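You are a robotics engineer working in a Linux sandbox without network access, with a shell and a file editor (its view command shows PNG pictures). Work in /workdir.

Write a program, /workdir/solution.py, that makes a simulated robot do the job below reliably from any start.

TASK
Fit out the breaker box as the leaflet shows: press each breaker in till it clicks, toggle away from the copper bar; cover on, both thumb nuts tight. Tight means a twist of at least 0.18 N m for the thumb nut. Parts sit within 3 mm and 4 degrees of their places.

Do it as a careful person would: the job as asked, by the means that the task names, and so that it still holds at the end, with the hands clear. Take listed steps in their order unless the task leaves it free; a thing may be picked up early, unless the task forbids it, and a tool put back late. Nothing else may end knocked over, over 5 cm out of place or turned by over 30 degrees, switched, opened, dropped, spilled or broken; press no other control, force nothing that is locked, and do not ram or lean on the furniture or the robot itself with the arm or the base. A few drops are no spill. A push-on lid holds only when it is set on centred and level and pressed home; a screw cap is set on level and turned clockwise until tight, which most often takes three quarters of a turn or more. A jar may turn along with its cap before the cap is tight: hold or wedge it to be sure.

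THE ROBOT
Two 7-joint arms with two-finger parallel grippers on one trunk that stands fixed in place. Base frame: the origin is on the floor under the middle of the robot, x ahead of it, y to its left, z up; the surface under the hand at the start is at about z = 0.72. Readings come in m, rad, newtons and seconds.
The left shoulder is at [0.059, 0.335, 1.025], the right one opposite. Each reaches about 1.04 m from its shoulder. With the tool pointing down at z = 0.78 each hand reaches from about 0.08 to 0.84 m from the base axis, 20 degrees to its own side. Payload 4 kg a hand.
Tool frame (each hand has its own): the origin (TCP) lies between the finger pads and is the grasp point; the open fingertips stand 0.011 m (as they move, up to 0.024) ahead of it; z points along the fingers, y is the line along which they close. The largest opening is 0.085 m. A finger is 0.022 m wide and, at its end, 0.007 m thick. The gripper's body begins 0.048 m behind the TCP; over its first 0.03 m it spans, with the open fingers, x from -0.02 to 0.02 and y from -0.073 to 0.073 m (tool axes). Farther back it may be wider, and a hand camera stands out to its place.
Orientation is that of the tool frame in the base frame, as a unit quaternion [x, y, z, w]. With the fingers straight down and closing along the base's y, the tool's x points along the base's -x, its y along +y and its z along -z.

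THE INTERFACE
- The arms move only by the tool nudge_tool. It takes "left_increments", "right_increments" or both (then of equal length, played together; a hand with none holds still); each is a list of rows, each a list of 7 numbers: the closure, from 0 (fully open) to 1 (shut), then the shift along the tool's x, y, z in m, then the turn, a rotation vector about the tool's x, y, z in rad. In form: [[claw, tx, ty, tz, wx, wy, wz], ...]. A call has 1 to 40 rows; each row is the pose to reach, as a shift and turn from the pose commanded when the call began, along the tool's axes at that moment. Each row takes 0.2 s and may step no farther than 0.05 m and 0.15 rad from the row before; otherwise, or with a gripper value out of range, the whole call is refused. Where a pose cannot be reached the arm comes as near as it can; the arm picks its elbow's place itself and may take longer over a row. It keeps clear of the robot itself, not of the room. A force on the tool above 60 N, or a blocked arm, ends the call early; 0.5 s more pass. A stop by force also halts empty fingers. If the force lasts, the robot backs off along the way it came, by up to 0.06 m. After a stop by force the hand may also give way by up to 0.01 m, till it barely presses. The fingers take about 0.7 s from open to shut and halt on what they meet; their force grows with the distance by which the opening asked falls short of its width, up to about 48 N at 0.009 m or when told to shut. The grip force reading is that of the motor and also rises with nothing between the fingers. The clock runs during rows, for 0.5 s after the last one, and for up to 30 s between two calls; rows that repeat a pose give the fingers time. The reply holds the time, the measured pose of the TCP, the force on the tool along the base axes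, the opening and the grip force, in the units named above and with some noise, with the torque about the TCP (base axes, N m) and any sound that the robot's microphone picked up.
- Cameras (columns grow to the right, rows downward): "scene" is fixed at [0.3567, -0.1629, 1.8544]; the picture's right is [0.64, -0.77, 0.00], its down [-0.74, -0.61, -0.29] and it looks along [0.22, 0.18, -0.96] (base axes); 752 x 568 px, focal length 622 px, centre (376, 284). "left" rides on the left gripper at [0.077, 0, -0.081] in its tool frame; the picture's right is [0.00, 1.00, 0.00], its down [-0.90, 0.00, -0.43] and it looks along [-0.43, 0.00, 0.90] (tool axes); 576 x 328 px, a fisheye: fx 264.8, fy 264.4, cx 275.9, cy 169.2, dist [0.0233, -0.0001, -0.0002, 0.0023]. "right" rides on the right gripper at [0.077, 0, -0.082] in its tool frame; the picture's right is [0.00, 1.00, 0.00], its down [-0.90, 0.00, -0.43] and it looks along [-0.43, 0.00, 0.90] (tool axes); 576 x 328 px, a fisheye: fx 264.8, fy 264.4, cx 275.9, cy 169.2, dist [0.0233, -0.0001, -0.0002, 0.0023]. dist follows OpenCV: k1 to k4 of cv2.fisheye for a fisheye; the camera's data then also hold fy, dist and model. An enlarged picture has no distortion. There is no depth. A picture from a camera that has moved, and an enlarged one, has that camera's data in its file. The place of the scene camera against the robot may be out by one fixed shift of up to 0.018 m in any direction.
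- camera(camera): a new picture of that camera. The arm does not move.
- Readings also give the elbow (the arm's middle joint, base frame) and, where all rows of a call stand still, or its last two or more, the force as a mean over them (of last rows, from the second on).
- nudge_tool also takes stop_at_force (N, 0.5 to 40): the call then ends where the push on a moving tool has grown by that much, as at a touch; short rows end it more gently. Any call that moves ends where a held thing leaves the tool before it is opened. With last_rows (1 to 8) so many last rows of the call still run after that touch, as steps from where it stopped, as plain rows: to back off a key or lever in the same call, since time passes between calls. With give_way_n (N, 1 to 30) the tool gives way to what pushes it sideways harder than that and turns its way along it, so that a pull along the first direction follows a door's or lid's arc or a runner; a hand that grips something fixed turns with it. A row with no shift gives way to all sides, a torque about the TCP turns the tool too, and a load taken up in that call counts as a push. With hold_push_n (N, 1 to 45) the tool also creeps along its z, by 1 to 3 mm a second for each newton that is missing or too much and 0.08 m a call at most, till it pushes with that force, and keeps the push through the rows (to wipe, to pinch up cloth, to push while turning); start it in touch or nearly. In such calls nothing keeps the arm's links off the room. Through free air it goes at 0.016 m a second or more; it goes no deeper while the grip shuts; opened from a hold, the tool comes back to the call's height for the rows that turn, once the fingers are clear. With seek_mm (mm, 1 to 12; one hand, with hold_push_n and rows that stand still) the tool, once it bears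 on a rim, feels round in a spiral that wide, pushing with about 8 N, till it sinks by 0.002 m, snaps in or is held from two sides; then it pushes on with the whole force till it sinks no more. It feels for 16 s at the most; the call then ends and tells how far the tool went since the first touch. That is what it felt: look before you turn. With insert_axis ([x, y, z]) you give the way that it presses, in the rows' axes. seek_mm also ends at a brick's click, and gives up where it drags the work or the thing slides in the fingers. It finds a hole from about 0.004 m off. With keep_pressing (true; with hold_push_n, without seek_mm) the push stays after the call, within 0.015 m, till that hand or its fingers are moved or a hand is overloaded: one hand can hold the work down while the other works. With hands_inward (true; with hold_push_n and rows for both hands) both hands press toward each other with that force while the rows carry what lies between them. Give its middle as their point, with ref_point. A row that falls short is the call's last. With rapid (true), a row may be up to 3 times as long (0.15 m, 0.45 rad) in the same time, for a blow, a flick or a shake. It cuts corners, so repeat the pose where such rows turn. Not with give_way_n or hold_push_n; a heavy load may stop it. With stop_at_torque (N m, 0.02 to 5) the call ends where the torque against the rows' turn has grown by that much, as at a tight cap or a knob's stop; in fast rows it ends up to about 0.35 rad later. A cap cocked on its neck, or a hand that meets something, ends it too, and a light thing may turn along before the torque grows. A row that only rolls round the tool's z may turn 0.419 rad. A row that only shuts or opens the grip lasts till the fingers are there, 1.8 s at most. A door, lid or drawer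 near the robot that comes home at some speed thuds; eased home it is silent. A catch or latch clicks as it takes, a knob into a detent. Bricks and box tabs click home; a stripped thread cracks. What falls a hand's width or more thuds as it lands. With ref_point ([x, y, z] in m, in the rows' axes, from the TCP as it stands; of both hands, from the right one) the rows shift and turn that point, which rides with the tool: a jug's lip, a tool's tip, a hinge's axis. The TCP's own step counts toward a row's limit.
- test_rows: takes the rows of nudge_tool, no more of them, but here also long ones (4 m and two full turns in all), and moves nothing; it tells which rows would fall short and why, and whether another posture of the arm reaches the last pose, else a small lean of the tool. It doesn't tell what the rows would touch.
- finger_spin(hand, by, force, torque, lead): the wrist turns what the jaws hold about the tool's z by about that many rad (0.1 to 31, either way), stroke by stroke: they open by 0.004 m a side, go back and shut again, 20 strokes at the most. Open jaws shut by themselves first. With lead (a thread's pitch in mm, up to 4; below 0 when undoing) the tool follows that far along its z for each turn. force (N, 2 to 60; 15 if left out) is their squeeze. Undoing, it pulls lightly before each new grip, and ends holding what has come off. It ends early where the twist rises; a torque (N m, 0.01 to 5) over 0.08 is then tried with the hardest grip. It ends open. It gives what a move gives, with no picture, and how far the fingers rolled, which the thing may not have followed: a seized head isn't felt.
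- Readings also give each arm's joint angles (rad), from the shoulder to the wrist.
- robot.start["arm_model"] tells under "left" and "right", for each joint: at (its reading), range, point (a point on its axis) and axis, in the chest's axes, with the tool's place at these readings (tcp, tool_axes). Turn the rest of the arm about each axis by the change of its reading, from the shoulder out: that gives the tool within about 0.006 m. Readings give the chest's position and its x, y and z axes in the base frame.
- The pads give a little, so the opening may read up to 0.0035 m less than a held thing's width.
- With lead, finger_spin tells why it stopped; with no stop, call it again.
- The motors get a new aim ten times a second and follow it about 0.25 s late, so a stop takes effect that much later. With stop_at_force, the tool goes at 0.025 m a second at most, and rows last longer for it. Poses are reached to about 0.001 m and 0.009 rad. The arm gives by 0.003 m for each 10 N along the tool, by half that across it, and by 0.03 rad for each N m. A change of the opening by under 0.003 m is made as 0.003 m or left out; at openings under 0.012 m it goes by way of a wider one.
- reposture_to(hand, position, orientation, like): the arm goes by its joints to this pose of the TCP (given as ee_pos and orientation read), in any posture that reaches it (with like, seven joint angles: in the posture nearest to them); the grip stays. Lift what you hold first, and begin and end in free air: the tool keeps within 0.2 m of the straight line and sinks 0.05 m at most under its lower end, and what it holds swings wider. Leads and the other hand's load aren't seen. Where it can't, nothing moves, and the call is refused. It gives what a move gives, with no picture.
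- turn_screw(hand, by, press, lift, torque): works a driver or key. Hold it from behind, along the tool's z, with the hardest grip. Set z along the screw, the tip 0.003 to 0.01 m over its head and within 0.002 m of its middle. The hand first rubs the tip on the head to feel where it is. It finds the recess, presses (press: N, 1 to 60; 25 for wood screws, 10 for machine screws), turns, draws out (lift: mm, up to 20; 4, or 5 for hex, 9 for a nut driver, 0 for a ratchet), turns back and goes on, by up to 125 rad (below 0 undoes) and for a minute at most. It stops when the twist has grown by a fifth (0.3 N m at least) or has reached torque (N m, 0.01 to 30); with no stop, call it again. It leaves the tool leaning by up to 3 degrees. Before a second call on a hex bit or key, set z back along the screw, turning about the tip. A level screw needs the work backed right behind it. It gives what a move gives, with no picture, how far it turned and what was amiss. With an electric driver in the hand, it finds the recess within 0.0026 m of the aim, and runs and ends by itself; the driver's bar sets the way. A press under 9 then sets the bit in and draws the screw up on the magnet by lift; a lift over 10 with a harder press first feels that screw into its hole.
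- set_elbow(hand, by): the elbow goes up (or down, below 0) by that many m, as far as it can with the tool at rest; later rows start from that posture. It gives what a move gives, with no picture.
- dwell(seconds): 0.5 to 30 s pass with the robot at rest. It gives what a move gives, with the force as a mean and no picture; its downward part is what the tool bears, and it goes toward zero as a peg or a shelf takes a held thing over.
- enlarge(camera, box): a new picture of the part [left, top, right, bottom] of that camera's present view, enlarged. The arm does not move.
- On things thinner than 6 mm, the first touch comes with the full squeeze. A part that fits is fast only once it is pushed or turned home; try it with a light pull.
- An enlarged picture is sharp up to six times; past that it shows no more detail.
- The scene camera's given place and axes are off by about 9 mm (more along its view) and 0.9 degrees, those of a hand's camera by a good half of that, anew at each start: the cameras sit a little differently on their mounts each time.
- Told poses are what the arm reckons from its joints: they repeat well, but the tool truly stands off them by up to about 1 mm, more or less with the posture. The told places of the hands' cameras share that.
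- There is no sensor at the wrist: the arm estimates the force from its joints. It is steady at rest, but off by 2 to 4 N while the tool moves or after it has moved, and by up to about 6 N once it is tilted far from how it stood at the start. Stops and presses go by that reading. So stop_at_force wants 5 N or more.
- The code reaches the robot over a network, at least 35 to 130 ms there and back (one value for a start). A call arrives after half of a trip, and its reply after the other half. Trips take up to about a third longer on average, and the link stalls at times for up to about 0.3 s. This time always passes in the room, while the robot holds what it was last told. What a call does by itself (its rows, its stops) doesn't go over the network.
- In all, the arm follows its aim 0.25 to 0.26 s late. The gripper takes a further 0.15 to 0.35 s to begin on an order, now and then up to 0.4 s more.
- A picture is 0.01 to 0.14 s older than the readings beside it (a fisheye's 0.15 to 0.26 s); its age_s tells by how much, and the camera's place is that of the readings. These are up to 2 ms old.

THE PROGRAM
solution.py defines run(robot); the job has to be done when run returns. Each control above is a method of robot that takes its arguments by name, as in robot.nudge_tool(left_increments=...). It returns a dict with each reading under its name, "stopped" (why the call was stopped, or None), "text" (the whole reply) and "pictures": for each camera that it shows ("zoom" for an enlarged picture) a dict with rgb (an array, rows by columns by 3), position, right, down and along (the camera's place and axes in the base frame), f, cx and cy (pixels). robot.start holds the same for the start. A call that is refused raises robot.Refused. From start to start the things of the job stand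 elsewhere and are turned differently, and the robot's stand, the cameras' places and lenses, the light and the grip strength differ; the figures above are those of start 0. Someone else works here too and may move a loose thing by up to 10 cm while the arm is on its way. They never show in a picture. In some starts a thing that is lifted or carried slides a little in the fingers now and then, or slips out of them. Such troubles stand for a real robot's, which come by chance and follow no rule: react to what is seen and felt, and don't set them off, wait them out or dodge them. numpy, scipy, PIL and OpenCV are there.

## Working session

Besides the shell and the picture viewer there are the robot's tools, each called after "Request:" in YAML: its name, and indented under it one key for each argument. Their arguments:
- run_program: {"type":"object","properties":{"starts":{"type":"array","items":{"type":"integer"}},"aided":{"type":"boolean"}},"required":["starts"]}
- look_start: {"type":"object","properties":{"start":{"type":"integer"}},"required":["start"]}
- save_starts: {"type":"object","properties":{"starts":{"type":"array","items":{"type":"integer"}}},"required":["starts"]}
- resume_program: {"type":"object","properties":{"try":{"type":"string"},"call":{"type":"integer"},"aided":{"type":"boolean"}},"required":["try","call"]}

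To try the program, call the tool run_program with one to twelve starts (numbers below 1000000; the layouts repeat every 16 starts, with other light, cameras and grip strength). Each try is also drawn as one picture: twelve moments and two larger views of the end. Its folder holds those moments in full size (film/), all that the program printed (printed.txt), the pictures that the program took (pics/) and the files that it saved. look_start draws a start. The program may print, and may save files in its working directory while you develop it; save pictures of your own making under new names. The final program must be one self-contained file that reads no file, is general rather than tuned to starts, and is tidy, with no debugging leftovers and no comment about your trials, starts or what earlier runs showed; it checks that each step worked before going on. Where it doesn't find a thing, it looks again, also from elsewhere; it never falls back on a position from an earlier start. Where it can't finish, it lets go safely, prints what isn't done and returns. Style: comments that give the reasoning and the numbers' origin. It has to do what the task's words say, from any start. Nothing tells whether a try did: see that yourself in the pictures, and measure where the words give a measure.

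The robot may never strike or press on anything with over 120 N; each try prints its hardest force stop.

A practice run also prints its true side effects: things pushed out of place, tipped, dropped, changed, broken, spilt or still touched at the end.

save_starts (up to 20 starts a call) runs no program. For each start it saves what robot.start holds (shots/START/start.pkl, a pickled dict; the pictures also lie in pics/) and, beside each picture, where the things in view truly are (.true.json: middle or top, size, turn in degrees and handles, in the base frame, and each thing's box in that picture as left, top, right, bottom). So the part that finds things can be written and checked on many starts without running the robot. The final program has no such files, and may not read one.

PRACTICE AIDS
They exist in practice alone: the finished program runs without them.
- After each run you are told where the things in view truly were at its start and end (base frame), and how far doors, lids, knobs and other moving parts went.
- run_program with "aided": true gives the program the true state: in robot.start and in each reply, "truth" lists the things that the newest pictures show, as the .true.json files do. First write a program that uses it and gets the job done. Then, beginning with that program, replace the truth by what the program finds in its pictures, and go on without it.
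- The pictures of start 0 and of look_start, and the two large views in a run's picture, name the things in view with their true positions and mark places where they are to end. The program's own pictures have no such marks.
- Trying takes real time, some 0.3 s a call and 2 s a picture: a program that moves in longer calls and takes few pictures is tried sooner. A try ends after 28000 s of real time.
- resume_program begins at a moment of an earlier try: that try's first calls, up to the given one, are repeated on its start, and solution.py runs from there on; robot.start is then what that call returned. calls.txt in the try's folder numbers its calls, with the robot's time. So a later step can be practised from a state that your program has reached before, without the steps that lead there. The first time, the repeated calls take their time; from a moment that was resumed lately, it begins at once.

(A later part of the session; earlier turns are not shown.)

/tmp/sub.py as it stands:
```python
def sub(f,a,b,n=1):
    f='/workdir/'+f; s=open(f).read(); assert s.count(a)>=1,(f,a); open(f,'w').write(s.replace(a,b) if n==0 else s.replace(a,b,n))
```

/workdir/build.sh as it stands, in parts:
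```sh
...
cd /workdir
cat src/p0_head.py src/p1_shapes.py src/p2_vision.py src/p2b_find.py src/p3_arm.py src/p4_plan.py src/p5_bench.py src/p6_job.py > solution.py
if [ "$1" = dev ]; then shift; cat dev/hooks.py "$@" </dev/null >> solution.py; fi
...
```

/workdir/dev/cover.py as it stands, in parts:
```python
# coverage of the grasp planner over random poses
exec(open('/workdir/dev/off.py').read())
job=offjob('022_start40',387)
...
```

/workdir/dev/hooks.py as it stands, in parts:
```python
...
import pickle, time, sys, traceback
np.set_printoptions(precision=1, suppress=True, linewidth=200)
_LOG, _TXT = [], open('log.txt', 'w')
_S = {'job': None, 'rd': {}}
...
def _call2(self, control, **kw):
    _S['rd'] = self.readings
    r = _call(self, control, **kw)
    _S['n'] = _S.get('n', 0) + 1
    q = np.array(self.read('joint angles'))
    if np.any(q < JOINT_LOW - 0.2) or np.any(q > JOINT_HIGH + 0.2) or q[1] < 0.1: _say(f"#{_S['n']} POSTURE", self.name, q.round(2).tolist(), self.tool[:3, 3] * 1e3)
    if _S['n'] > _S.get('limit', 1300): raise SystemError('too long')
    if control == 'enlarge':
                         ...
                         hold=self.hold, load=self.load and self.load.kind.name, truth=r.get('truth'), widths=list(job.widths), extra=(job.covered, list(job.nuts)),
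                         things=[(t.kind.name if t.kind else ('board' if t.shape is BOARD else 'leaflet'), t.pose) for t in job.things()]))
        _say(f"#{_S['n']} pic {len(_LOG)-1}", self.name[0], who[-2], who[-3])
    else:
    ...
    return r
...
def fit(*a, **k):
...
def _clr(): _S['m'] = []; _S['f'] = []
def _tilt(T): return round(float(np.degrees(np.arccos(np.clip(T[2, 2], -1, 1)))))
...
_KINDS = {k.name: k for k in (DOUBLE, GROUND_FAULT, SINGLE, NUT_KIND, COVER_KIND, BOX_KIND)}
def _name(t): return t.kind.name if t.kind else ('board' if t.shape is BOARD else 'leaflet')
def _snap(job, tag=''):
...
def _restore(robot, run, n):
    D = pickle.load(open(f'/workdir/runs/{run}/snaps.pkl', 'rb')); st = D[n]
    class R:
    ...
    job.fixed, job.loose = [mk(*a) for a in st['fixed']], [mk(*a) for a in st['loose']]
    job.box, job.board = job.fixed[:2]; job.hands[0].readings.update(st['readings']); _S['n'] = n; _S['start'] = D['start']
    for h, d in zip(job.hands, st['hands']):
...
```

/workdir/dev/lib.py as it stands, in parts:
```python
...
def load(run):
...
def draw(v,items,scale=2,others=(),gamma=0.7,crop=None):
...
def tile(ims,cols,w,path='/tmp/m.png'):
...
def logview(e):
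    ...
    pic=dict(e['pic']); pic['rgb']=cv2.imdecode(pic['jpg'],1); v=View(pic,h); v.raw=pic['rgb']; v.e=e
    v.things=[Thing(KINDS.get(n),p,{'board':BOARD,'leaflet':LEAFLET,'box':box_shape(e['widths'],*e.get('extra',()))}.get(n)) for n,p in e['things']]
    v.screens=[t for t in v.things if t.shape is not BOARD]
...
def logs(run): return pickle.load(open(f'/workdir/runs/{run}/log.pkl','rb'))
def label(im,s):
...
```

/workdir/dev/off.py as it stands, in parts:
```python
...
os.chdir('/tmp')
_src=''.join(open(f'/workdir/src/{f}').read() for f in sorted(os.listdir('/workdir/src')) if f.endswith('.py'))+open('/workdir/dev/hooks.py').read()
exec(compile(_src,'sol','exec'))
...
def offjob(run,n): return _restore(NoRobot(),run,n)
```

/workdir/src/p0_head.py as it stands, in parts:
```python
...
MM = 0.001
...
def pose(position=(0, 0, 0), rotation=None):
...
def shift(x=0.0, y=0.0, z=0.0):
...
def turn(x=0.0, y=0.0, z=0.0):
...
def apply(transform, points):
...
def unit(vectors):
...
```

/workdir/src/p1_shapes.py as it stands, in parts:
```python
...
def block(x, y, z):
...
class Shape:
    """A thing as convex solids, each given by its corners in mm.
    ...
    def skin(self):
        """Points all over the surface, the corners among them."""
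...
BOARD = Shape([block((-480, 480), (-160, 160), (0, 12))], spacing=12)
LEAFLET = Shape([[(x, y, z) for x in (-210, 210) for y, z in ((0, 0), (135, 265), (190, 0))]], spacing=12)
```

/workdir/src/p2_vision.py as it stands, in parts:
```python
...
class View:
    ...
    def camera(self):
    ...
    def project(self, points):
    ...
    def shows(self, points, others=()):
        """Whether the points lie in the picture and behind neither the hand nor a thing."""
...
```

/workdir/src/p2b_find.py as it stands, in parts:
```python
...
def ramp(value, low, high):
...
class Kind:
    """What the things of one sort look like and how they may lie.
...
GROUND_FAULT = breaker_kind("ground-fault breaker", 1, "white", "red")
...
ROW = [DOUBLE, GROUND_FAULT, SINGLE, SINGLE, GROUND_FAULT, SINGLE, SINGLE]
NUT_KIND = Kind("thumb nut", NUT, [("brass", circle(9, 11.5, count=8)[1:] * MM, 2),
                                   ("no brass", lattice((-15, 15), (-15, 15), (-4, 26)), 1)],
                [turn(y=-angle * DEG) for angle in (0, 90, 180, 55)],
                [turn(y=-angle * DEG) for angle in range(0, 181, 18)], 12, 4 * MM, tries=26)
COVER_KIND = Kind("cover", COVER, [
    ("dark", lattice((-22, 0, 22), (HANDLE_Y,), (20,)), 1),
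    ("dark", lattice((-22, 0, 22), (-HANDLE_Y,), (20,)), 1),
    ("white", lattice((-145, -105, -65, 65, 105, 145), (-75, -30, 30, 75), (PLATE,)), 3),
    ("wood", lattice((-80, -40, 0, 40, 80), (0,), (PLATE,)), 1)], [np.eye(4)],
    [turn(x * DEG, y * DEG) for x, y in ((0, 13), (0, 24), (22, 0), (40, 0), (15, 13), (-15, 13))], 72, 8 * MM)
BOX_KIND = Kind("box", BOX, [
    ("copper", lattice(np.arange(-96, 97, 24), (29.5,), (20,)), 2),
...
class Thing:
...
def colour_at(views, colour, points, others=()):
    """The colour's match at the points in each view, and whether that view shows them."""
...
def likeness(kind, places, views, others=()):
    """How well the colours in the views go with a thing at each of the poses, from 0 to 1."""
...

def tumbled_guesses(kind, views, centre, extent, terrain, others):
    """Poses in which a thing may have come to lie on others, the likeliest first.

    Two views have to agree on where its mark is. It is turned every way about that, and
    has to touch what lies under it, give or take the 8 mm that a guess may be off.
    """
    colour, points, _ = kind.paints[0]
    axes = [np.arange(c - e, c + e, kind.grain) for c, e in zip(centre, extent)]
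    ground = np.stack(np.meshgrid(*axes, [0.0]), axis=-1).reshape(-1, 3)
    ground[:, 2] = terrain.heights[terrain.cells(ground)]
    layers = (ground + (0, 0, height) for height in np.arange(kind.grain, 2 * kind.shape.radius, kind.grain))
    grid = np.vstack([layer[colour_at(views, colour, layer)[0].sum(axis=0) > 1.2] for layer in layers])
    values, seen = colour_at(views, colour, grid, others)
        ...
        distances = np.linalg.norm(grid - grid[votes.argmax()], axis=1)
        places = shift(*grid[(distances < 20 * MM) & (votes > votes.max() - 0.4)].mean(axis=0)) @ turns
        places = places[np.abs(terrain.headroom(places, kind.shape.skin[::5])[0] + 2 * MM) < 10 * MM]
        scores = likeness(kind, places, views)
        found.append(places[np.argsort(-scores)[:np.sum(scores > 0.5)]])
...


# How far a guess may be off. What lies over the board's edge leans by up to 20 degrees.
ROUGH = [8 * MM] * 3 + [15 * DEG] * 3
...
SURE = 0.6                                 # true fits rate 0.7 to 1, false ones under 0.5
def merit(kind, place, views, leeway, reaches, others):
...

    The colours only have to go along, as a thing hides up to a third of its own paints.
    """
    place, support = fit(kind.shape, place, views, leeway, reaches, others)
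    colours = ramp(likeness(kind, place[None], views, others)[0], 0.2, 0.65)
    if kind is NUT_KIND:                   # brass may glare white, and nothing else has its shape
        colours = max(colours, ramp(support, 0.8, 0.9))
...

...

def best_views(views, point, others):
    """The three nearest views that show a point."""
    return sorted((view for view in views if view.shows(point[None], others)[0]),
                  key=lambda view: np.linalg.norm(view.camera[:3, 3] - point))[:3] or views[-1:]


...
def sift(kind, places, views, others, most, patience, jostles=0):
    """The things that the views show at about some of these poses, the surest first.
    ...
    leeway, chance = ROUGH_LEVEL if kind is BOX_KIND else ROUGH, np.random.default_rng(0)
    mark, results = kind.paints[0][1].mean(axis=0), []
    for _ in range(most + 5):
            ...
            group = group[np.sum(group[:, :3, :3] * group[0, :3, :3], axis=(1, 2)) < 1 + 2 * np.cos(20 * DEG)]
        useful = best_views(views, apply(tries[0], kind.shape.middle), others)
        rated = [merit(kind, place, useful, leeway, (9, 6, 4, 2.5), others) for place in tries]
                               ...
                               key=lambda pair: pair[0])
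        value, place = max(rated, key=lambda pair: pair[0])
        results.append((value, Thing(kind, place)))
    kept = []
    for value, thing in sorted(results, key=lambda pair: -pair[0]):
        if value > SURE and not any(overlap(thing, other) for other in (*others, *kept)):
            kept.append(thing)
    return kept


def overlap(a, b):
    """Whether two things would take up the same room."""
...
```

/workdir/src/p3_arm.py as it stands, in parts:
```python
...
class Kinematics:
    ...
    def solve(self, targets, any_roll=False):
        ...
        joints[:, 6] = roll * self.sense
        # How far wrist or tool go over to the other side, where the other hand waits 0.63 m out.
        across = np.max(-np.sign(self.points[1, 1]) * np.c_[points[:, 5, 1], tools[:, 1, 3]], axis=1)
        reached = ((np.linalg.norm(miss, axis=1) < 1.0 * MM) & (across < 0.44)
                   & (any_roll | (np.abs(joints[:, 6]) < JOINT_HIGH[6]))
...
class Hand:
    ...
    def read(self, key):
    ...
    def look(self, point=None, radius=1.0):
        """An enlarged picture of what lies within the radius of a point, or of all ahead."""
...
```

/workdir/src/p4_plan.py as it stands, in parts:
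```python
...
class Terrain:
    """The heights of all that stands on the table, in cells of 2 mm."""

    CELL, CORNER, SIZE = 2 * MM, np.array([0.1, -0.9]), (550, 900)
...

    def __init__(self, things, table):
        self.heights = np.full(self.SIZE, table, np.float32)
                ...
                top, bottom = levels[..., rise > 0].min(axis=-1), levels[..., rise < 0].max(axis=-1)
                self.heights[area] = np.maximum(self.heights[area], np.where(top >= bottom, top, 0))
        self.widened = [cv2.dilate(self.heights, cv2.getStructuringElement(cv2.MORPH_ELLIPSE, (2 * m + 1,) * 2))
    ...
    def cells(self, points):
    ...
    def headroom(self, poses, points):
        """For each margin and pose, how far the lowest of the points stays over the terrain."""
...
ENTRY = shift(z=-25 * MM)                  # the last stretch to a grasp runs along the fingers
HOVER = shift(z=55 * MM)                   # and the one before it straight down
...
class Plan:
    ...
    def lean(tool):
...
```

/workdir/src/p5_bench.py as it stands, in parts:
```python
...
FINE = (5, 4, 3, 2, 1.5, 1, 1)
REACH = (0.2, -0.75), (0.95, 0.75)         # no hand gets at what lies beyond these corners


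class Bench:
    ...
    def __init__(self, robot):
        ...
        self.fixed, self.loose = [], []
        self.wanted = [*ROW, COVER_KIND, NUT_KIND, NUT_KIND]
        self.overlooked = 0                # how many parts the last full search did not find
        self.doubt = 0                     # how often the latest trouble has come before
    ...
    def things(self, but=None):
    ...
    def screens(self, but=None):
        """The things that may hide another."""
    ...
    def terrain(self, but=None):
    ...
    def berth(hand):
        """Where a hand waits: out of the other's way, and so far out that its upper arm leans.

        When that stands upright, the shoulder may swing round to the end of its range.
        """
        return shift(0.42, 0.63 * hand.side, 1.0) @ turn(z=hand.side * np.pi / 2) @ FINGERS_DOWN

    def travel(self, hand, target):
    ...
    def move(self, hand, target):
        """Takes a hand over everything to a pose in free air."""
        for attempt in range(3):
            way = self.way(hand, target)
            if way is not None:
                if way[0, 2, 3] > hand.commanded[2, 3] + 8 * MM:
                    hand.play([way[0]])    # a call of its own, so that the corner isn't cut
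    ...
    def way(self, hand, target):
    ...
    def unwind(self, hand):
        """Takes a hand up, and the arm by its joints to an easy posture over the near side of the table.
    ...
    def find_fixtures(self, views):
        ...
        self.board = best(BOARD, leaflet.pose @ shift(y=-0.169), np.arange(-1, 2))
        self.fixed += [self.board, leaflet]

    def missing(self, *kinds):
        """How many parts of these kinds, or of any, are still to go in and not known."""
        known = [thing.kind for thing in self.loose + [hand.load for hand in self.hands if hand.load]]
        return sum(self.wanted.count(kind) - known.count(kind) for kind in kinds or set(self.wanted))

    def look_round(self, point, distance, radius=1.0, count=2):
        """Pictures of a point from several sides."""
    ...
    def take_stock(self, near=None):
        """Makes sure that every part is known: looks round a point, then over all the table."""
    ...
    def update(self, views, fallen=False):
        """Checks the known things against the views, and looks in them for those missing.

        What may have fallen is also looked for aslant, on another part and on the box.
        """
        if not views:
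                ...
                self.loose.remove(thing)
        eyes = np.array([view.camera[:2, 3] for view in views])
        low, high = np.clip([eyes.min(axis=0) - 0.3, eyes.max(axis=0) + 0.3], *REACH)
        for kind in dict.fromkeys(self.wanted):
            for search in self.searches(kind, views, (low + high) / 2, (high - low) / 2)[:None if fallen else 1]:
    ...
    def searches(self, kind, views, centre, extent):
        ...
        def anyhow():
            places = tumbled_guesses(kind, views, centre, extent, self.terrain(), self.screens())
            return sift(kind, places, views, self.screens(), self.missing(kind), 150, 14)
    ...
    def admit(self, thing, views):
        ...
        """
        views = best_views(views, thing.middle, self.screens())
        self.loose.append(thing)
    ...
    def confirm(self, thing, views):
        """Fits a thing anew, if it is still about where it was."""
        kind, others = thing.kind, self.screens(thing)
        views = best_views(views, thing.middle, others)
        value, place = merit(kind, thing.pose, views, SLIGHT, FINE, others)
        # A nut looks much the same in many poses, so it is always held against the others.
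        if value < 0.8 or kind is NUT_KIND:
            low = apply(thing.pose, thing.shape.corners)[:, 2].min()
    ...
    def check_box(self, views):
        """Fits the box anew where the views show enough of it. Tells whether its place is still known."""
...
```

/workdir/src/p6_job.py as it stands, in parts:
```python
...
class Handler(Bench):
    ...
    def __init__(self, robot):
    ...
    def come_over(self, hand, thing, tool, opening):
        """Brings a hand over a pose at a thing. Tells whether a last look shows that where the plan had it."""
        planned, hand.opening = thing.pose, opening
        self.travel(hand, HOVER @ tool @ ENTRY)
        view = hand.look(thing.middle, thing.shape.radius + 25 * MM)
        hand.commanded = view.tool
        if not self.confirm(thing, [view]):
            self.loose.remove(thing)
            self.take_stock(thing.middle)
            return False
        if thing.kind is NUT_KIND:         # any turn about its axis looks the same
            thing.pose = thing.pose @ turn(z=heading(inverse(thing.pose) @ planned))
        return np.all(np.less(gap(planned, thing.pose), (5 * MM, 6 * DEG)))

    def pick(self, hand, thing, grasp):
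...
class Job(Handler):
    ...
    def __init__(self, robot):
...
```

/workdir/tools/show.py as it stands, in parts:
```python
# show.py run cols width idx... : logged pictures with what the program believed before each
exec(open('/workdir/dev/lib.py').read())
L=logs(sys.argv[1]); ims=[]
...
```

View /tmp/m.png

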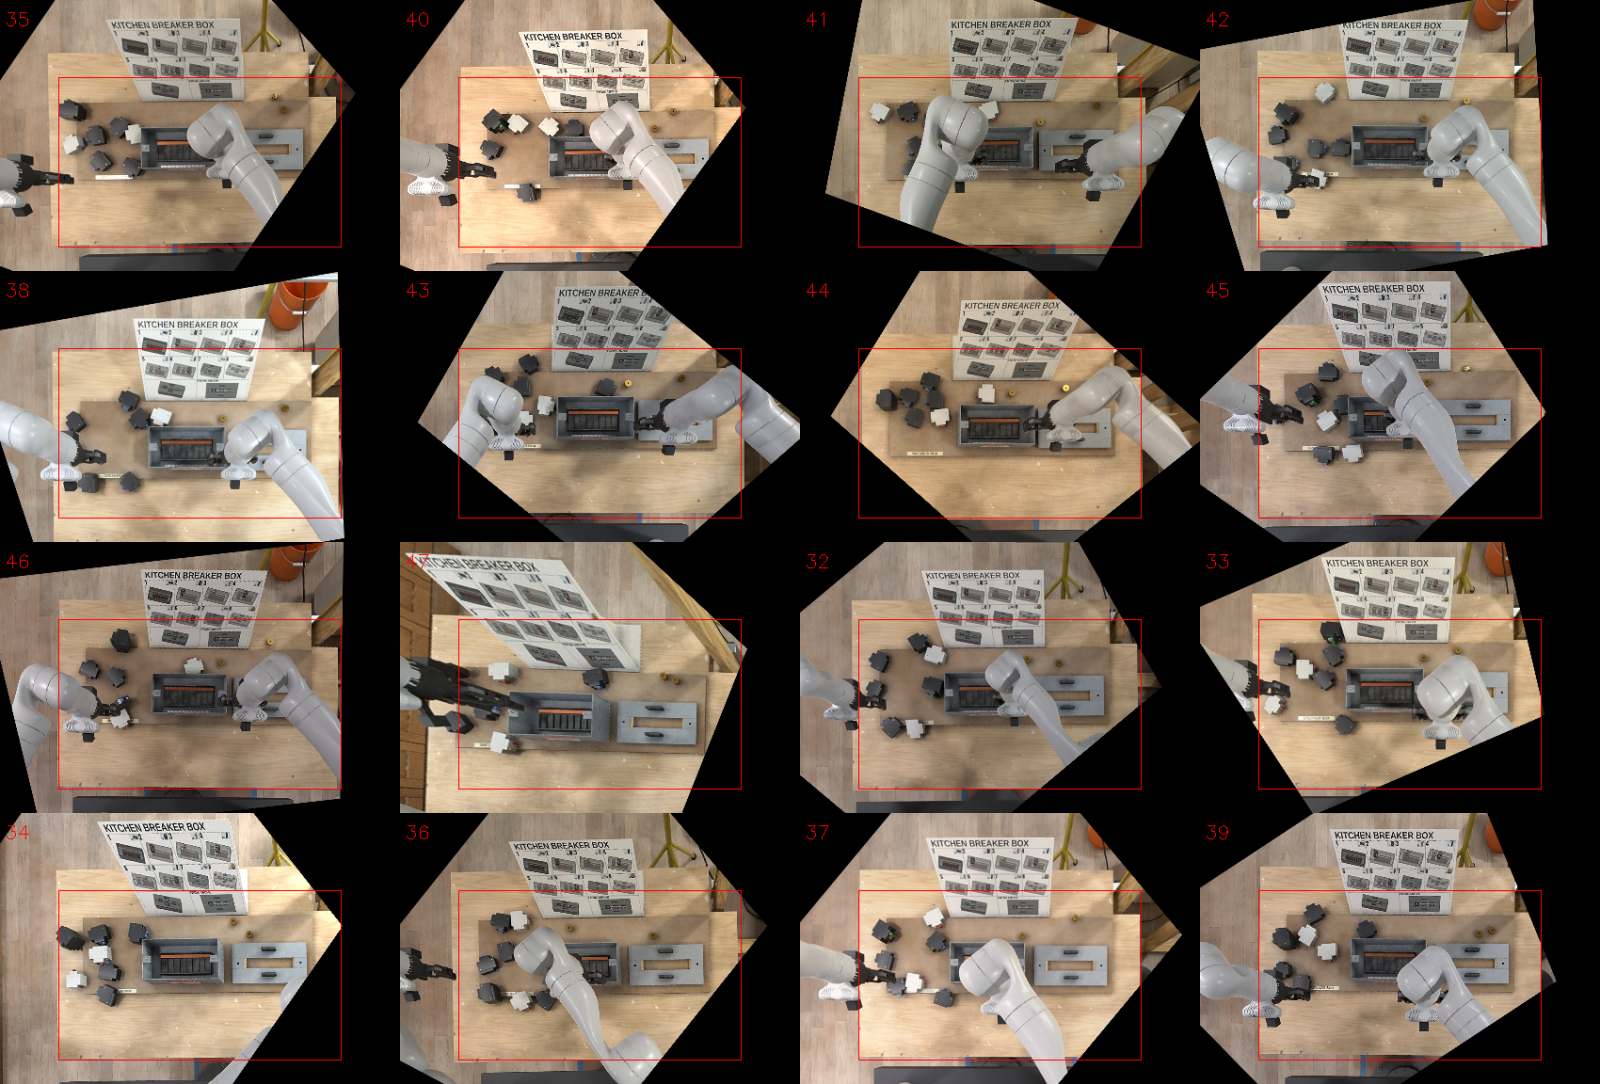

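```bash
cd /workdir && cat > /tmp/e1.py <<'EOF'
exec(open('/tmp/sub.py').read())
sub('src/p1_shapes.py','''LEAFLET = Shape([[(x, y, z) for x in (-210, 210) for y, z in ((0, 0), (135, 265), (190, 0))]], spacing=12)
''','''LEAFLET = Shape([[(x, y, z) for x in (-210, 210) for y, z in ((0, 0), (135, 265), (190, 0))]], spacing=12)
# In the board's frame: the table top, and the stud wall that its far right corner is cut out for.
TABLE_TOP = block((-620, 590), (-460, 360), (0,)) * MM
WALL = Shape(plain=[block((460, 900), (170, 500), (0, 900))], spacing=100)
''')
sub('src/p5_bench.py','''REACH = (0.2, -0.75), (0.95, 0.75)         # no hand gets at what lies beyond these corners
''','')
sub('src/p5_bench.py','''        self.fixed += [self.board, leaflet]''','''        self.fixed += [self.board, leaflet, Thing(None, self.board.pose, WALL)]''')
sub('src/p5_bench.py','''        eyes = np.array([view.camera[:2, 3] for view in views])
        low, high = np.clip([eyes.min(axis=0) - 0.3, eyes.max(axis=0) + 0.3], *REACH)
''','''        eyes, top = np.array([view.camera[:2, 3] for view in views]), apply(self.board.pose, TABLE_TOP)[:, :2]
        low, high = np.clip([eyes.min(axis=0) - 0.3, eyes.max(axis=0) + 0.3], top.min(axis=0), top.max(axis=0))
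''')
sub('src/p5_bench.py','''        """Where a hand waits: out of the other's way, and so far out that its upper arm leans.

        When that stands upright, the shoulder may swing round to the end of its range.
        """
        return shift(0.42, 0.63 * hand.side, 1.0)''','''        """Where a hand waits, out of the other's way."""
        return shift(0.41, 0.49 * hand.side, 1.02)''')
sub('src/p3_arm.py','waits 0.63 m out','waits 0.49 m out')
sub('src/p3_arm.py','(across < 0.44)','(across < 0.36)')
sub('src/p5_bench.py','''        """Takes a hand over everything to a pose in free air."""
''','''        """Takes a hand over everything to a pose in free air."""
        joints = np.array(hand.read("joint angles"))
        if joints[1] < -0.2 or joints[5] < 0:          # shoulder or wrist bent the other way than planned
            self.unwind(hand)
''')
sub('src/p5_bench.py','''            places = tumbled_guesses(kind, views, centre, extent, self.terrain(), self.screens())''','''            places = tumbled_guesses(kind, views, centre, extent, self.table, self.things(), self.screens())''')
sub('src/p4_plan.py','''    """The heights of all that stands on the table, in cells of 2 mm."""
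''','''    """The heights of all that stands on the table, in cells of 2 mm; of what reaches down below a level, if given."""
''')
sub('src/p4_plan.py','def __init__(self, things, table):','def __init__(self, things, table, below=np.inf):')
sub('src/p4_plan.py','np.where(top >= bottom, top, 0))','np.where(bottom <= np.minimum(top, below), top, 0))')
sub('src/p2b_find.py','''def tumbled_guesses(kind, views, centre, extent, terrain, others):
    """Poses in which a thing may have come to lie on others, the likeliest first.

    Two views have to agree on where its mark is. It is turned every way about that, and
    has to touch what lies under it, give or take the 8 mm that a guess may be off.
    """
    colour, points, _ = kind.paints[0]
    axes = [np.arange(c - e, c + e, kind.grain) for c, e in zip(centre, extent)]
    ground = np.stack(np.meshgrid(*axes, [0.0]), axis=-1).reshape(-1, 3)
    ground[:, 2] = terrain.heights[terrain.cells(ground)]
    layers = (ground + (0, 0, height) for height in np.arange(kind.grain, 2 * kind.shape.radius, kind.grain))
''','''def tumbled_guesses(kind, views, centre, extent, table, things, others):
    """Poses in which a thing may have come to lie on other things, the likeliest first.

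    Two views have to agree on where its mark is. It is turned every way about that, and
    has to touch what lies under it, give or take the 10 mm that a guess may be off.
    """
    colour, points, _ = kind.paints[0]
    axes = [np.arange(c - e, c + e, kind.grain) for c, e in zip(centre, extent)]
    ground = np.stack(np.meshgrid(*axes, [table]), axis=-1).reshape(-1, 3)
    # The seated breakers' toggles are 0.1 m over the table.
    layers = (ground + (0, 0, height) for height in np.arange(kind.grain, 0.1 + 1.3 * kind.shape.radius, kind.grain))
''')
sub('src/p2b_find.py','''        places = shift(*grid[(distances < 20 * MM) & (votes > votes.max() - 0.4)].mean(axis=0)) @ turns
        places = places[np.abs(terrain.headroom(places, kind.shape.skin[::5])[0] + 2 * MM) < 10 * MM]
''','''        spot = grid[(distances < 20 * MM) & (votes > votes.max() - 0.4)].mean(axis=0)
        places = shift(*spot) @ turns
        room = Terrain(things, table, spot[2] + 5 * MM).headroom(places, kind.shape.skin[::5])[0]
        places = places[np.abs(room + 2 * MM) < 10 * MM]
''')
sub('src/p2b_find.py','''    The colours only have to go along, as a thing hides up to a third of its own paints.
    """
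    place, support = fit(kind.shape, place, views, leeway, reaches, others)
    colours = ramp(likeness(kind, place[None], views, others)[0], 0.2, 0.65)
''','''    The colours only have to go along, as a thing hides up to a third of its own paints,
    and a white breaker's sides mirror the wood.
    """
    place, support = fit(kind.shape, place, views, leeway, reaches, others)
    colours = ramp(likeness(kind, place[None], views, others)[0], 0.2, 0.45 if kind is GROUND_FAULT else 0.65)
''')
sub('src/p6_job.py','''        """Brings a hand over a pose at a thing. Tells whether a last look shows that where the plan had it."""
        planned, hand.opening = thing.pose, opening
        self.travel(hand, HOVER @ tool @ ENTRY)
        view = hand.look(thing.middle, thing.shape.radius + 25 * MM)
        hand.commanded = view.tool
        if not self.confirm(thing, [view]):
            self.loose.remove(thing)
            self.take_stock(thing.middle)
            return False
''','''        """Brings a hand over a pose at a thing. Tells whether a last look shows that where the plan had it."""
        planned, hand.opening = thing.pose, opening
        self.travel(hand, HOVER @ tool @ ENTRY)
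        if not self.confirm(thing, [hand.look(thing.middle, thing.shape.radius + 25 * MM)]):
            # It may just show badly from there.
            if not self.confirm(thing, self.look_round(thing.middle, 0.25, thing.shape.radius + 40 * MM)):
                self.loose.remove(thing)
                self.take_stock(thing.middle)
                return False
            hand.opening = opening
            self.travel(hand, HOVER @ tool @ ENTRY)
        hand.commanded = hand.tool
''')
sub('src/p5_bench.py','''        views = best_views(views, thing.middle, others)
        value, place''','''        views = best_views(views, thing.middle, others)
        if not views:
            return False
        value, place''')
sub('src/p5_bench.py','''        """Checks the known things against the views, and looks in them for those missing.

        What may have fallen is also looked for aslant, on another part and on the box.
        """''','''        """Checks the known things against the views, and looks in them for those missing.

        With fallen, those are also looked for aslant, on other parts, on the box and in it.
        """''')
# dev tools
sub('dev/hooks.py',"things=[(t.kind.name if t.kind else ('board' if t.shape is BOARD else 'leaflet'), t.pose) for t in job.things()]","things=[(_name(t), t.pose) for t in job.things()]")
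sub('dev/hooks.py',"def _name(t): return t.kind.name if t.kind else ('board' if t.shape is BOARD else 'leaflet')","def _name(t): return t.kind.name if t.kind else {BOARD: 'board', LEAFLET: 'leaflet', WALL: 'wall'}[t.shape]")
sub('dev/hooks.py',"job.box, job.board = job.fixed[:2];","job.box, job.board = job.fixed[:2]; job.fixed.append(Thing(None, job.board.pose, WALL));")
sub('dev/lib.py',"{'board':BOARD,'leaflet':LEAFLET,","{'board':BOARD,'leaflet':LEAFLET,'wall':WALL,")
EOF
python3 /tmp/e1.py
cat > dev/cases.py <<'EOF'
# offline: the near search after each drop in the stress runs
exec(open('/workdir/dev/off.py').read())
_lib=open('/workdir/dev/lib.py').read(); exec(_lib[_lib.index('np.set_print'):])
def cases(runs):
    for run in runs:
        S=pickle.load(open(f'/workdir/runs/{run}/snaps.pkl','rb')); L=logs(run)
        for line in open(f'/workdir/runs/{run}/log.txt'):
            if 'SNAP' in line and 'dropped' in line:
                n=int(line.split()[2]); idx=[i for i,e in enumerate(L) if e['n']>n][:3]
                idx=[i for i in idx if L[i]['who'][-2]=='look_at' and L[i]['who'][-3]!='sweep']
                yield run,n,offjob(run,n),idx,L
EOF
cat > /tmp/t28.py <<'EOF'
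exec(open('/workdir/dev/cases.py').read())
ims=[]
for run,n,job,idx,L in cases(sys.argv[1:]):
    if len(idx)<3: print(run,n,'found at once'); continue
    vs=[logview(L[i]) for i in idx]; kind=next(k for k in set(job.wanted) if job.missing(k))
    job.look_round=lambda *a,**k:[]
    old=list(job.loose); t0=time.time(); job.update(vs,fallen=True); new=[t for t in job.loose if t not in old]
    tr={tuple(t['centre']) for i in idx for t in L[i]['truth'] or [] if t['name'].endswith(kind.name)}
    tr=[c for c in tr if all(np.linalg.norm(t.middle-c)>0.02 for t in old) and not (abs(c[2]-.782)<.001 and abs(c[0]-job.box.pose[0,3])<.002)]
    print(run,n,idx,kind.name,round(time.time()-t0),[(t.middle*1e3).round() for t in new],'truth',tr,flush=True)
    if not new: ims+=[label(draw(v,[],1),f'{run[-3:]} {n}') for v in vs]
if ims: tile(ims,6,260,'/tmp/m_%s.png'%sys.argv[1][-3:])
EOF
nproc; for r in 033_start100 033_start105 033_start110; do OMP_NUM_THREADS=1 OPENBLAS_NUM_THREADS=1 python3 /tmp/t28.py $r > /tmp/o_$r.txt 2>&1 & done; wait; cat /tmp/o_033*.txt
```

```text
2
033_start100 78 [22, 23, 24] double breaker 34 [array([602., -40., 778.])] truth [(0.602, -0.04, 0.779)]
033_start100 350 [121, 122, 123] ground-fault breaker 70 [array([539., 103., 829.])] truth [(0.539, 0.103, 0.829)]
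033_start100 412 [134, 135, 136] single breaker 31 [] truth [(0.585, 0.04, 0.79)]
033_start100 471 [147, 148, 149] single breaker 20 [] truth [(0.233, 0.079, 0.732)]
033_start100 752 [253, 254, 255] ground-fault breaker 48 [array([595., -46., 774.])] truth [(0.597, -0.044, 0.773)]
033_start105 78 [25, 26, 27] double breaker 7 [] truth [(0.612, 0.095, 0.785)]
033_start105 539 [173, 174, 175] ground-fault breaker 32 [array([584.,  96., 768.])] truth [(0.583, 0.096, 0.768)]
033_start105 611 [189, 190, 191] single breaker 35 [array([540., 156., 829.])] truth [(0.54, 0.156, 0.829)]
033_start105 683 [205, 206, 207] single breaker 24 [] truth [(0.276, 0.486, 0.012)]
033_start105 876 [267, 268, 269] ground-fault breaker 46 [array([595.,  41., 763.])] truth [(0.595, 0.041, 0.764)]
033_start110 82 found at once
033_start110 372 [131, 132, 133] ground-fault breaker 22 [array([576., -27., 767.])] truth [(0.575, -0.027, 0.767)]
033_start110 447 [147, 148, 149] single breaker 30 [array([574., -65., 767.])] truth [(0.574, -0.065, 0.768)]
033_start110 554 [171, 172, 173] single breaker 48 [array([ 592., -105.,  782.])] truth [(0.591, -0.104, 0.782)]
033_start110 687 [200, 201, 202] ground-fault breaker 55 [] truth [(0.533, 0.005, 0.792)]
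033_start110 1049 [346, 347, 348] single breaker 54 [] truth [(0.596, -0.084, 0.783)]
033_start110 1110 [359, 360, 361] single breaker 61 [] truth [(0.59, -0.113, 0.79)]
033_start110 1154 [370, 371, 372] cover 17 [] truth [(0.455, 0.002, 0.776)]
033_start110 1209 [386, 387, 388] thumb nut 8 [array([596., 109., 815.])] truth [(0.596, 0.109, 0.815)]
033_start110 1268 [400, 401, 402] thumb nut 6 [] truth [(0.596, 0.109, 0.809), (0.522, -0.101, 0.809)]
```

```bash
cd /workdir && cat > /tmp/t29.py <<'EOF'
exec(open('/workdir/dev/cases.py').read())
want={('033_start100',412):(0.585, 0.04, 0.79),('033_start105',78):(0.612, 0.095, 0.785),('033_start110',687):(0.533, 0.005, 0.792),('033_start110',1049):(0.596, -0.084, 0.783),('033_start110',1268):(0.522, -0.101, 0.809)}
ims=[]
for run,n,job,idx,L in cases(['033_start100','033_start105','033_start110']):
    if (run,n) not in want: continue
    c=np.array(want[run,n]); vs=[logview(L[i]) for i in idx]; kind=next(k for k in set(job.wanted) if job.missing(k))
    P=tumbled_guesses(kind,vs,np.array([.6,0]),np.array([.3,.4]),job.table,job.things(),job.screens())
    mk=(P[:,:3,:3]@kind.paints[0][1].mean(0)+P[:,:3,3])*1e3; u,first,cnt=np.unique(mk.round(),axis=0,return_index=True,return_counts=True); o=np.argsort(first)
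    mid=P[:,:3,:3]@kind.shape.middle+P[:,:3,3]; d=np.linalg.norm(mid-c,axis=1)
    print(run,n,kind.name,[(u[k].astype(int).tolist(),int(cnt[k])) for k in o],'nearest',np.sort(d)[:3]*1e3 if len(d) else None)
    for v in vs:
        p=v.project(c[None])[0].astype(int); im=np.pad(v.raw[:,:,::-1],((90,90),(90,90),(0,0)))[p[1]:p[1]+180,p[0]:p[0]+180]
        ims.append(label(cv2.resize((255*(im/255.)**.7).astype(np.uint8),(360,360)),n))
tile(ims,6,260)
EOF
python3 /tmp/t29.py
```

```text
033_start100 412 single breaker [([582, 42, 824], 595)] nearest [3.04 6.83 7.76]
033_start105 78 double breaker [] nearest None
033_start110 687 ground-fault breaker [([523, 16, 822], 187), ([583, 19, 820], 700), ([502, -23, 791], 10), ([540, 39, 845], 8), ([600, 72, 856], 8)] nearest [13.88 15.7  16.95]
033_start110 1049 single breaker [([585, -84, 814], 659), ([586, -17, 819], 914), ([827, -195, 761], 60), ([826, -166, 762], 113), ([589, -40, 822], 1011)] nearest [10.   10.34 12.16]
033_start110 1268 thumb nut [([519, -103, 807], 132), ([610, 18, 812], 2), ([530, -100, 818], 108)] nearest [1.63 1.78 2.19]
```

View /tmp/m.png

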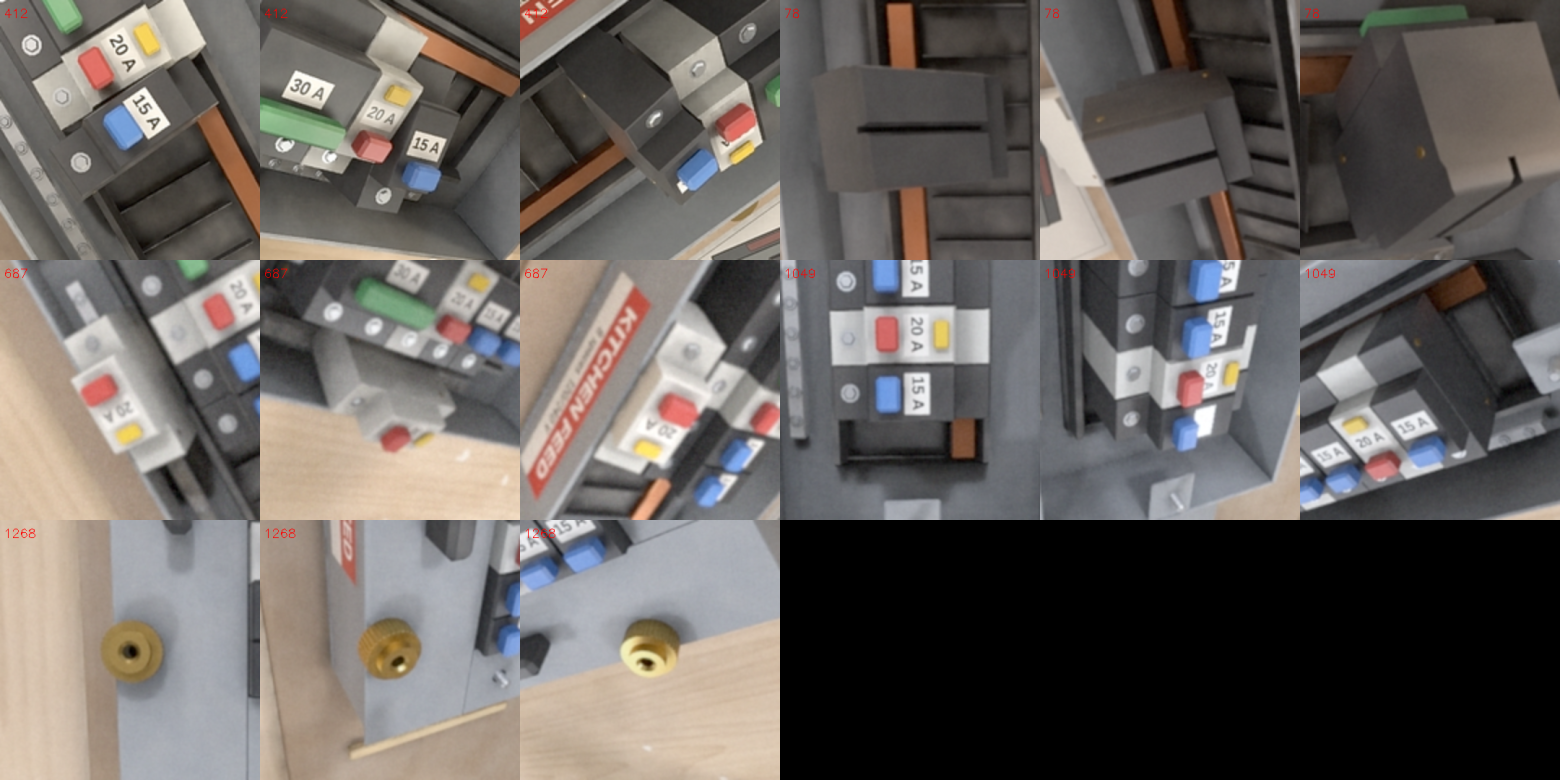

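```bash
cd /workdir && cat > /tmp/t30.py <<'EOF'
exec(open('/workdir/dev/cases.py').read())
want={('033_start100',412):(0.585, 0.04, 0.79),('033_start110',687):(0.533, 0.005, 0.792),('033_start110',1049):(0.596, -0.084, 0.783),('033_start110',1268):(0.522, -0.101, 0.809)}
m0=merit; R=[]
def merit(*a,**k):
    r=m0(*a,**k); R.append((r[0],_S['f'][-1],r[1])); return r
for run,n,job,idx,L in cases(['033_start100','033_start110']):
    if (run,n) not in want: continue
    c=np.array(want[run,n]); vs=[logview(L[i]) for i in idx]; kind=next(k for k in set(job.wanted) if job.missing(k)); job.check_box(vs)
    P=tumbled_guesses(kind,vs,np.array([.6,0]),np.array([.3,.4]),job.table,job.things(),job.screens())
    mid=P[:,:3,:3]@kind.shape.middle+P[:,:3,3]; mk=P[:,:3,:3]@kind.paints[0][1].mean(0)+P[:,:3,3]; P=P[np.linalg.norm(mk-mk[0],axis=1)<.002]
    R.clear(); F=sift(kind,P,vs,job.screens(),1,150,14); R.sort(key=lambda r:-r[0])
    print(run,n,kind.name,len(P),len(F),[(round(v,2),f,((apply(p,kind.shape.middle)-c)*1e3).round(),_tilt(p)) for v,f,p in R[:2]])
    for t in F: job.loose.append(t); _clr(); print('  confirm',job.confirm(t,vs),_S['m'][:3])
    print('  overlap',[overlap(Thing(kind,R[0][2]),o) for o in job.screens() if o not in F])
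EOF
python3 /tmp/t30.py
```

```text
033_start100 412 single breaker 605 1 [(np.float64(0.8), 0.8, array([ 0., -0., -0.]), 14), (np.float64(0.8), 0.8, array([ 0., -0., -0.]), 14)]
  confirm True [0.83]
  overlap [np.False_, np.False_, np.False_, np.False_, np.False_, np.False_, np.False_, np.False_, np.False_, np.False_]
033_start110 687 ground-fault breaker 186 1 [(np.float64(0.79), 0.79, array([ 0.,  0., -1.]), 18), (np.float64(0.79), 0.79, array([ 0.,  0., -1.]), 18)]
  confirm True [0.67, 0.27, 0.21]
  overlap [np.False_, np.False_, np.False_, np.False_, np.False_, np.False_, np.False_, np.False_]
033_start110 1049 single breaker 660 1 [(np.float64(0.74), 0.74, array([-0.,  0., -0.]), 0), (np.float64(0.74), 0.74, array([-0.,  0., -0.]), 0)]
  confirm True [0.71, 0.66, 0.39]
  overlap [np.False_, np.False_, np.False_, np.False_, np.False_, np.False_, np.False_]
033_start110 1268 thumb nut 132 0 [(np.float64(0.94), 0.94, array([ 0.,  0., -4.]), 3), (np.float64(0.94), 0.94, array([ 0.,  0., -4.]), 3)]
  overlap [np.True_, np.False_, np.False_]
```

```bash
cd /workdir && cat > /tmp/e1.py <<'EOF'
exec(open('/tmp/sub.py').read())
s=open('/workdir/src/p2b_find.py').read()
a=s.index('def tumbled_guesses'); b=s.index('# How far a guess may be off')
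s=s[:a]+'''def tumbled_guesses(kind, views, centre, extent, table, things, others, known):
    """Poses in which a thing may have come to lie on other things, the likeliest first.

    Two views have to agree on where its mark is. It is turned every way about that, and
    has to touch what lies under it, give or take the 10 mm that a guess may be off.
    known: the poses of its like, whose marks are not to be taken for its own.
    """
    colour, points, _ = kind.paints[0]
    mark = points.mean(axis=0)
    axes = [np.arange(c - e, c + e, kind.grain) for c, e in zip(centre, extent)]
    ground = np.stack(np.meshgrid(*axes, [table]), axis=-1).reshape(-1, 3)
    # The seated breakers' toggles are 0.1 m over the table.
    layers = (ground + (0, 0, height) for height in np.arange(kind.grain, 0.1 + 1.3 * kind.shape.radius, kind.grain))
    grid = np.vstack([layer[colour_at(views, colour, layer)[0].sum(axis=0) > 1.2] for layer in layers])
    values, seen = colour_at(views, colour, grid, others)
    for (k, view), place in product(enumerate(views), known):
        eye = view.camera[:3, 3]
        miss = np.linalg.norm(np.cross(unit(grid - eye), apply(place, mark) - eye), axis=1)
        seen[k] *= miss > np.linalg.norm(points[0] - mark) + 6 * MM
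    votes = np.sum((values - 0.2) * seen, axis=0)
    grid, votes = grid[votes > 0.9], votes[votes > 0.9]
    turns = np.array([turn(z=yaw) @ pose(rotation=lean[:3, :3]) @ shift(*-mark)
                      for yaw in np.linspace(0, 2 * np.pi, kind.yaws, endpoint=False) for lean in kind.leans])
    found = [np.empty((0, 4, 4))]
    while len(grid) and len(found) <= 8:
        distances = np.linalg.norm(grid - grid[votes.argmax()], axis=1)
        spot = grid[(distances < 20 * MM) & (votes > votes.max() - 0.4)].mean(axis=0)
        places = shift(*spot) @ turns
        room = Terrain(things, table, spot[2] + 5 * MM).headroom(places, kind.shape.skin[::5])[0]
        places = places[np.abs(room + 2 * MM) < 10 * MM]
        scores = likeness(kind, places, views)
        found.append(places[np.argsort(-scores)[:np.sum(scores > 0.5)]])
        grid, votes = grid[distances > 25 * MM], votes[distances > 25 * MM]
    return np.vstack(found)


'''+s[b:]
open('/workdir/src/p2b_find.py','w').write(s)
sub('src/p2b_find.py','''def best_views(views, point, others):
    """The three nearest views that show a point."""
    return sorted((view for view in views if view.shows(point[None], others)[0]),
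                  key=lambda view: np.linalg.norm(view.camera[:3, 3] - point))[:3] or views[-1:]
''','''def best_views(views, thing, others):
    """The three nearest views that show a third of a thing, or else the last one."""
    points = apply(thing.pose, thing.shape.skin[::20])
    return sorted((view for view in views if view.shows(points, others).mean() > 0.33),
                  key=lambda view: np.linalg.norm(view.camera[:3, 3] - thing.middle))[:3] or views[-1:]
''')
sub('src/p2b_find.py','''best_views(views, apply(tries[0], kind.shape.middle), others)''','''best_views(views, Thing(kind, tries[0]), others)''')
sub('src/p2b_find.py','''        value, place = max(rated, key=lambda pair: pair[0])
        results.append((value, Thing(kind, place)))
    kept = []
    for value, thing in sorted(results, key=lambda pair: -pair[0]):
        if value > SURE and not any(overlap(thing, other) for other in (*others, *kept)):
            kept.append(thing)
    return kept
''','''        results += [(value, Thing(kind, place)) for value, place in rated if value > SURE]
        kept = []
        for value, thing in sorted(results, key=lambda pair: -pair[0]):
            if not any(overlap(thing, other) for other in (*kept, *others)):
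                kept.append(thing)
        if jostles and len(kept) >= most:  # such a search is slow, so it ends as soon as it can
            break
    return kept
''')
sub('src/p2b_find.py','''    mark, results = kind.paints[0][1].mean(axis=0), []''','''    mark, results, kept = kind.paints[0][1].mean(axis=0), [], []''')
sub('src/p5_bench.py','views = best_views(views, thing.middle, self.screens())','views = best_views(views, thing, self.screens())')
sub('src/p5_bench.py','views = best_views(views, thing.middle, others)','views = best_views(views, thing, others)')
sub('src/p5_bench.py','''            places = tumbled_guesses(kind, views, centre, extent, self.table, self.things(), self.screens())''','''            known = [thing.pose for thing in self.loose if thing.kind is kind]
            known += [self.box.pose @ seat for other, seat in self.fitted if other is kind]
            places = tumbled_guesses(kind, views, centre, extent, self.table, self.things(), self.screens(), known)''')
sub('src/p5_bench.py','''        self.wanted = [*ROW, COVER_KIND, NUT_KIND, NUT_KIND]
''','''        self.fitted = []                   # the kind and the seat of each part that is in the box
''')
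sub('src/p5_bench.py','''        known = [thing.kind for thing in self.loose + [hand.load for hand in self.hands if hand.load]]
        return sum(self.wanted.count(kind) - known.count(kind) for kind in kinds or set(self.wanted))
''','''        known = [thing.kind for thing in self.loose + [hand.load for hand in self.hands if hand.load]]
        known += [kind for kind, _ in self.fitted]
        return sum(KIT.count(kind) - known.count(kind) for kind in kinds or set(KIT))
''')
sub('src/p5_bench.py','for kind in dict.fromkeys(self.wanted):','for kind in dict.fromkeys(KIT):')
sub('src/p2b_find.py','''BOX_KIND = Kind(''','''KIT = [*ROW, COVER_KIND, NUT_KIND, NUT_KIND]
BOX_KIND = Kind(''')
EOF
python3 /tmp/e1.py; grep -n "wanted\|self.widths\|self.covered\|self.nuts\|note(" src/*.py
```

```text
src/p6_job.py:349:        self.widths, self.covered, self.nuts = [], False, []       # what the box holds
src/p6_job.py:386:    def note(self, kind):
src/p6_job.py:388:        self.wanted.remove(kind)
src/p6_job.py:389:        self.box.shape = box_shape(self.widths, self.covered, self.nuts)
src/p6_job.py:392:        seat = shift(*slot_seat(sum(self.widths), kind.slots) * MM)
src/p6_job.py:402:        self.widths.append(kind.slots)
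src/p6_job.py:403:        self.note(kind)
src/p6_job.py:421:        clear = shift(2.5 * MM * bool(self.widths))
src/p6_job.py:457:                self.covered = True
src/p6_job.py:458:                return self.note(COVER_KIND)
src/p6_job.py:463:        if side not in self.nuts:
src/p6_job.py:465:            self.nuts.append(side)
src/p6_job.py:466:            self.note(NUT_KIND)
src/p6_job.py:521:            self.nuts.remove(side)
src/p6_job.py:522:            self.wanted.append(NUT_KIND)
src/p6_job.py:523:            self.box.shape = box_shape(self.widths, self.covered, self.nuts)
```

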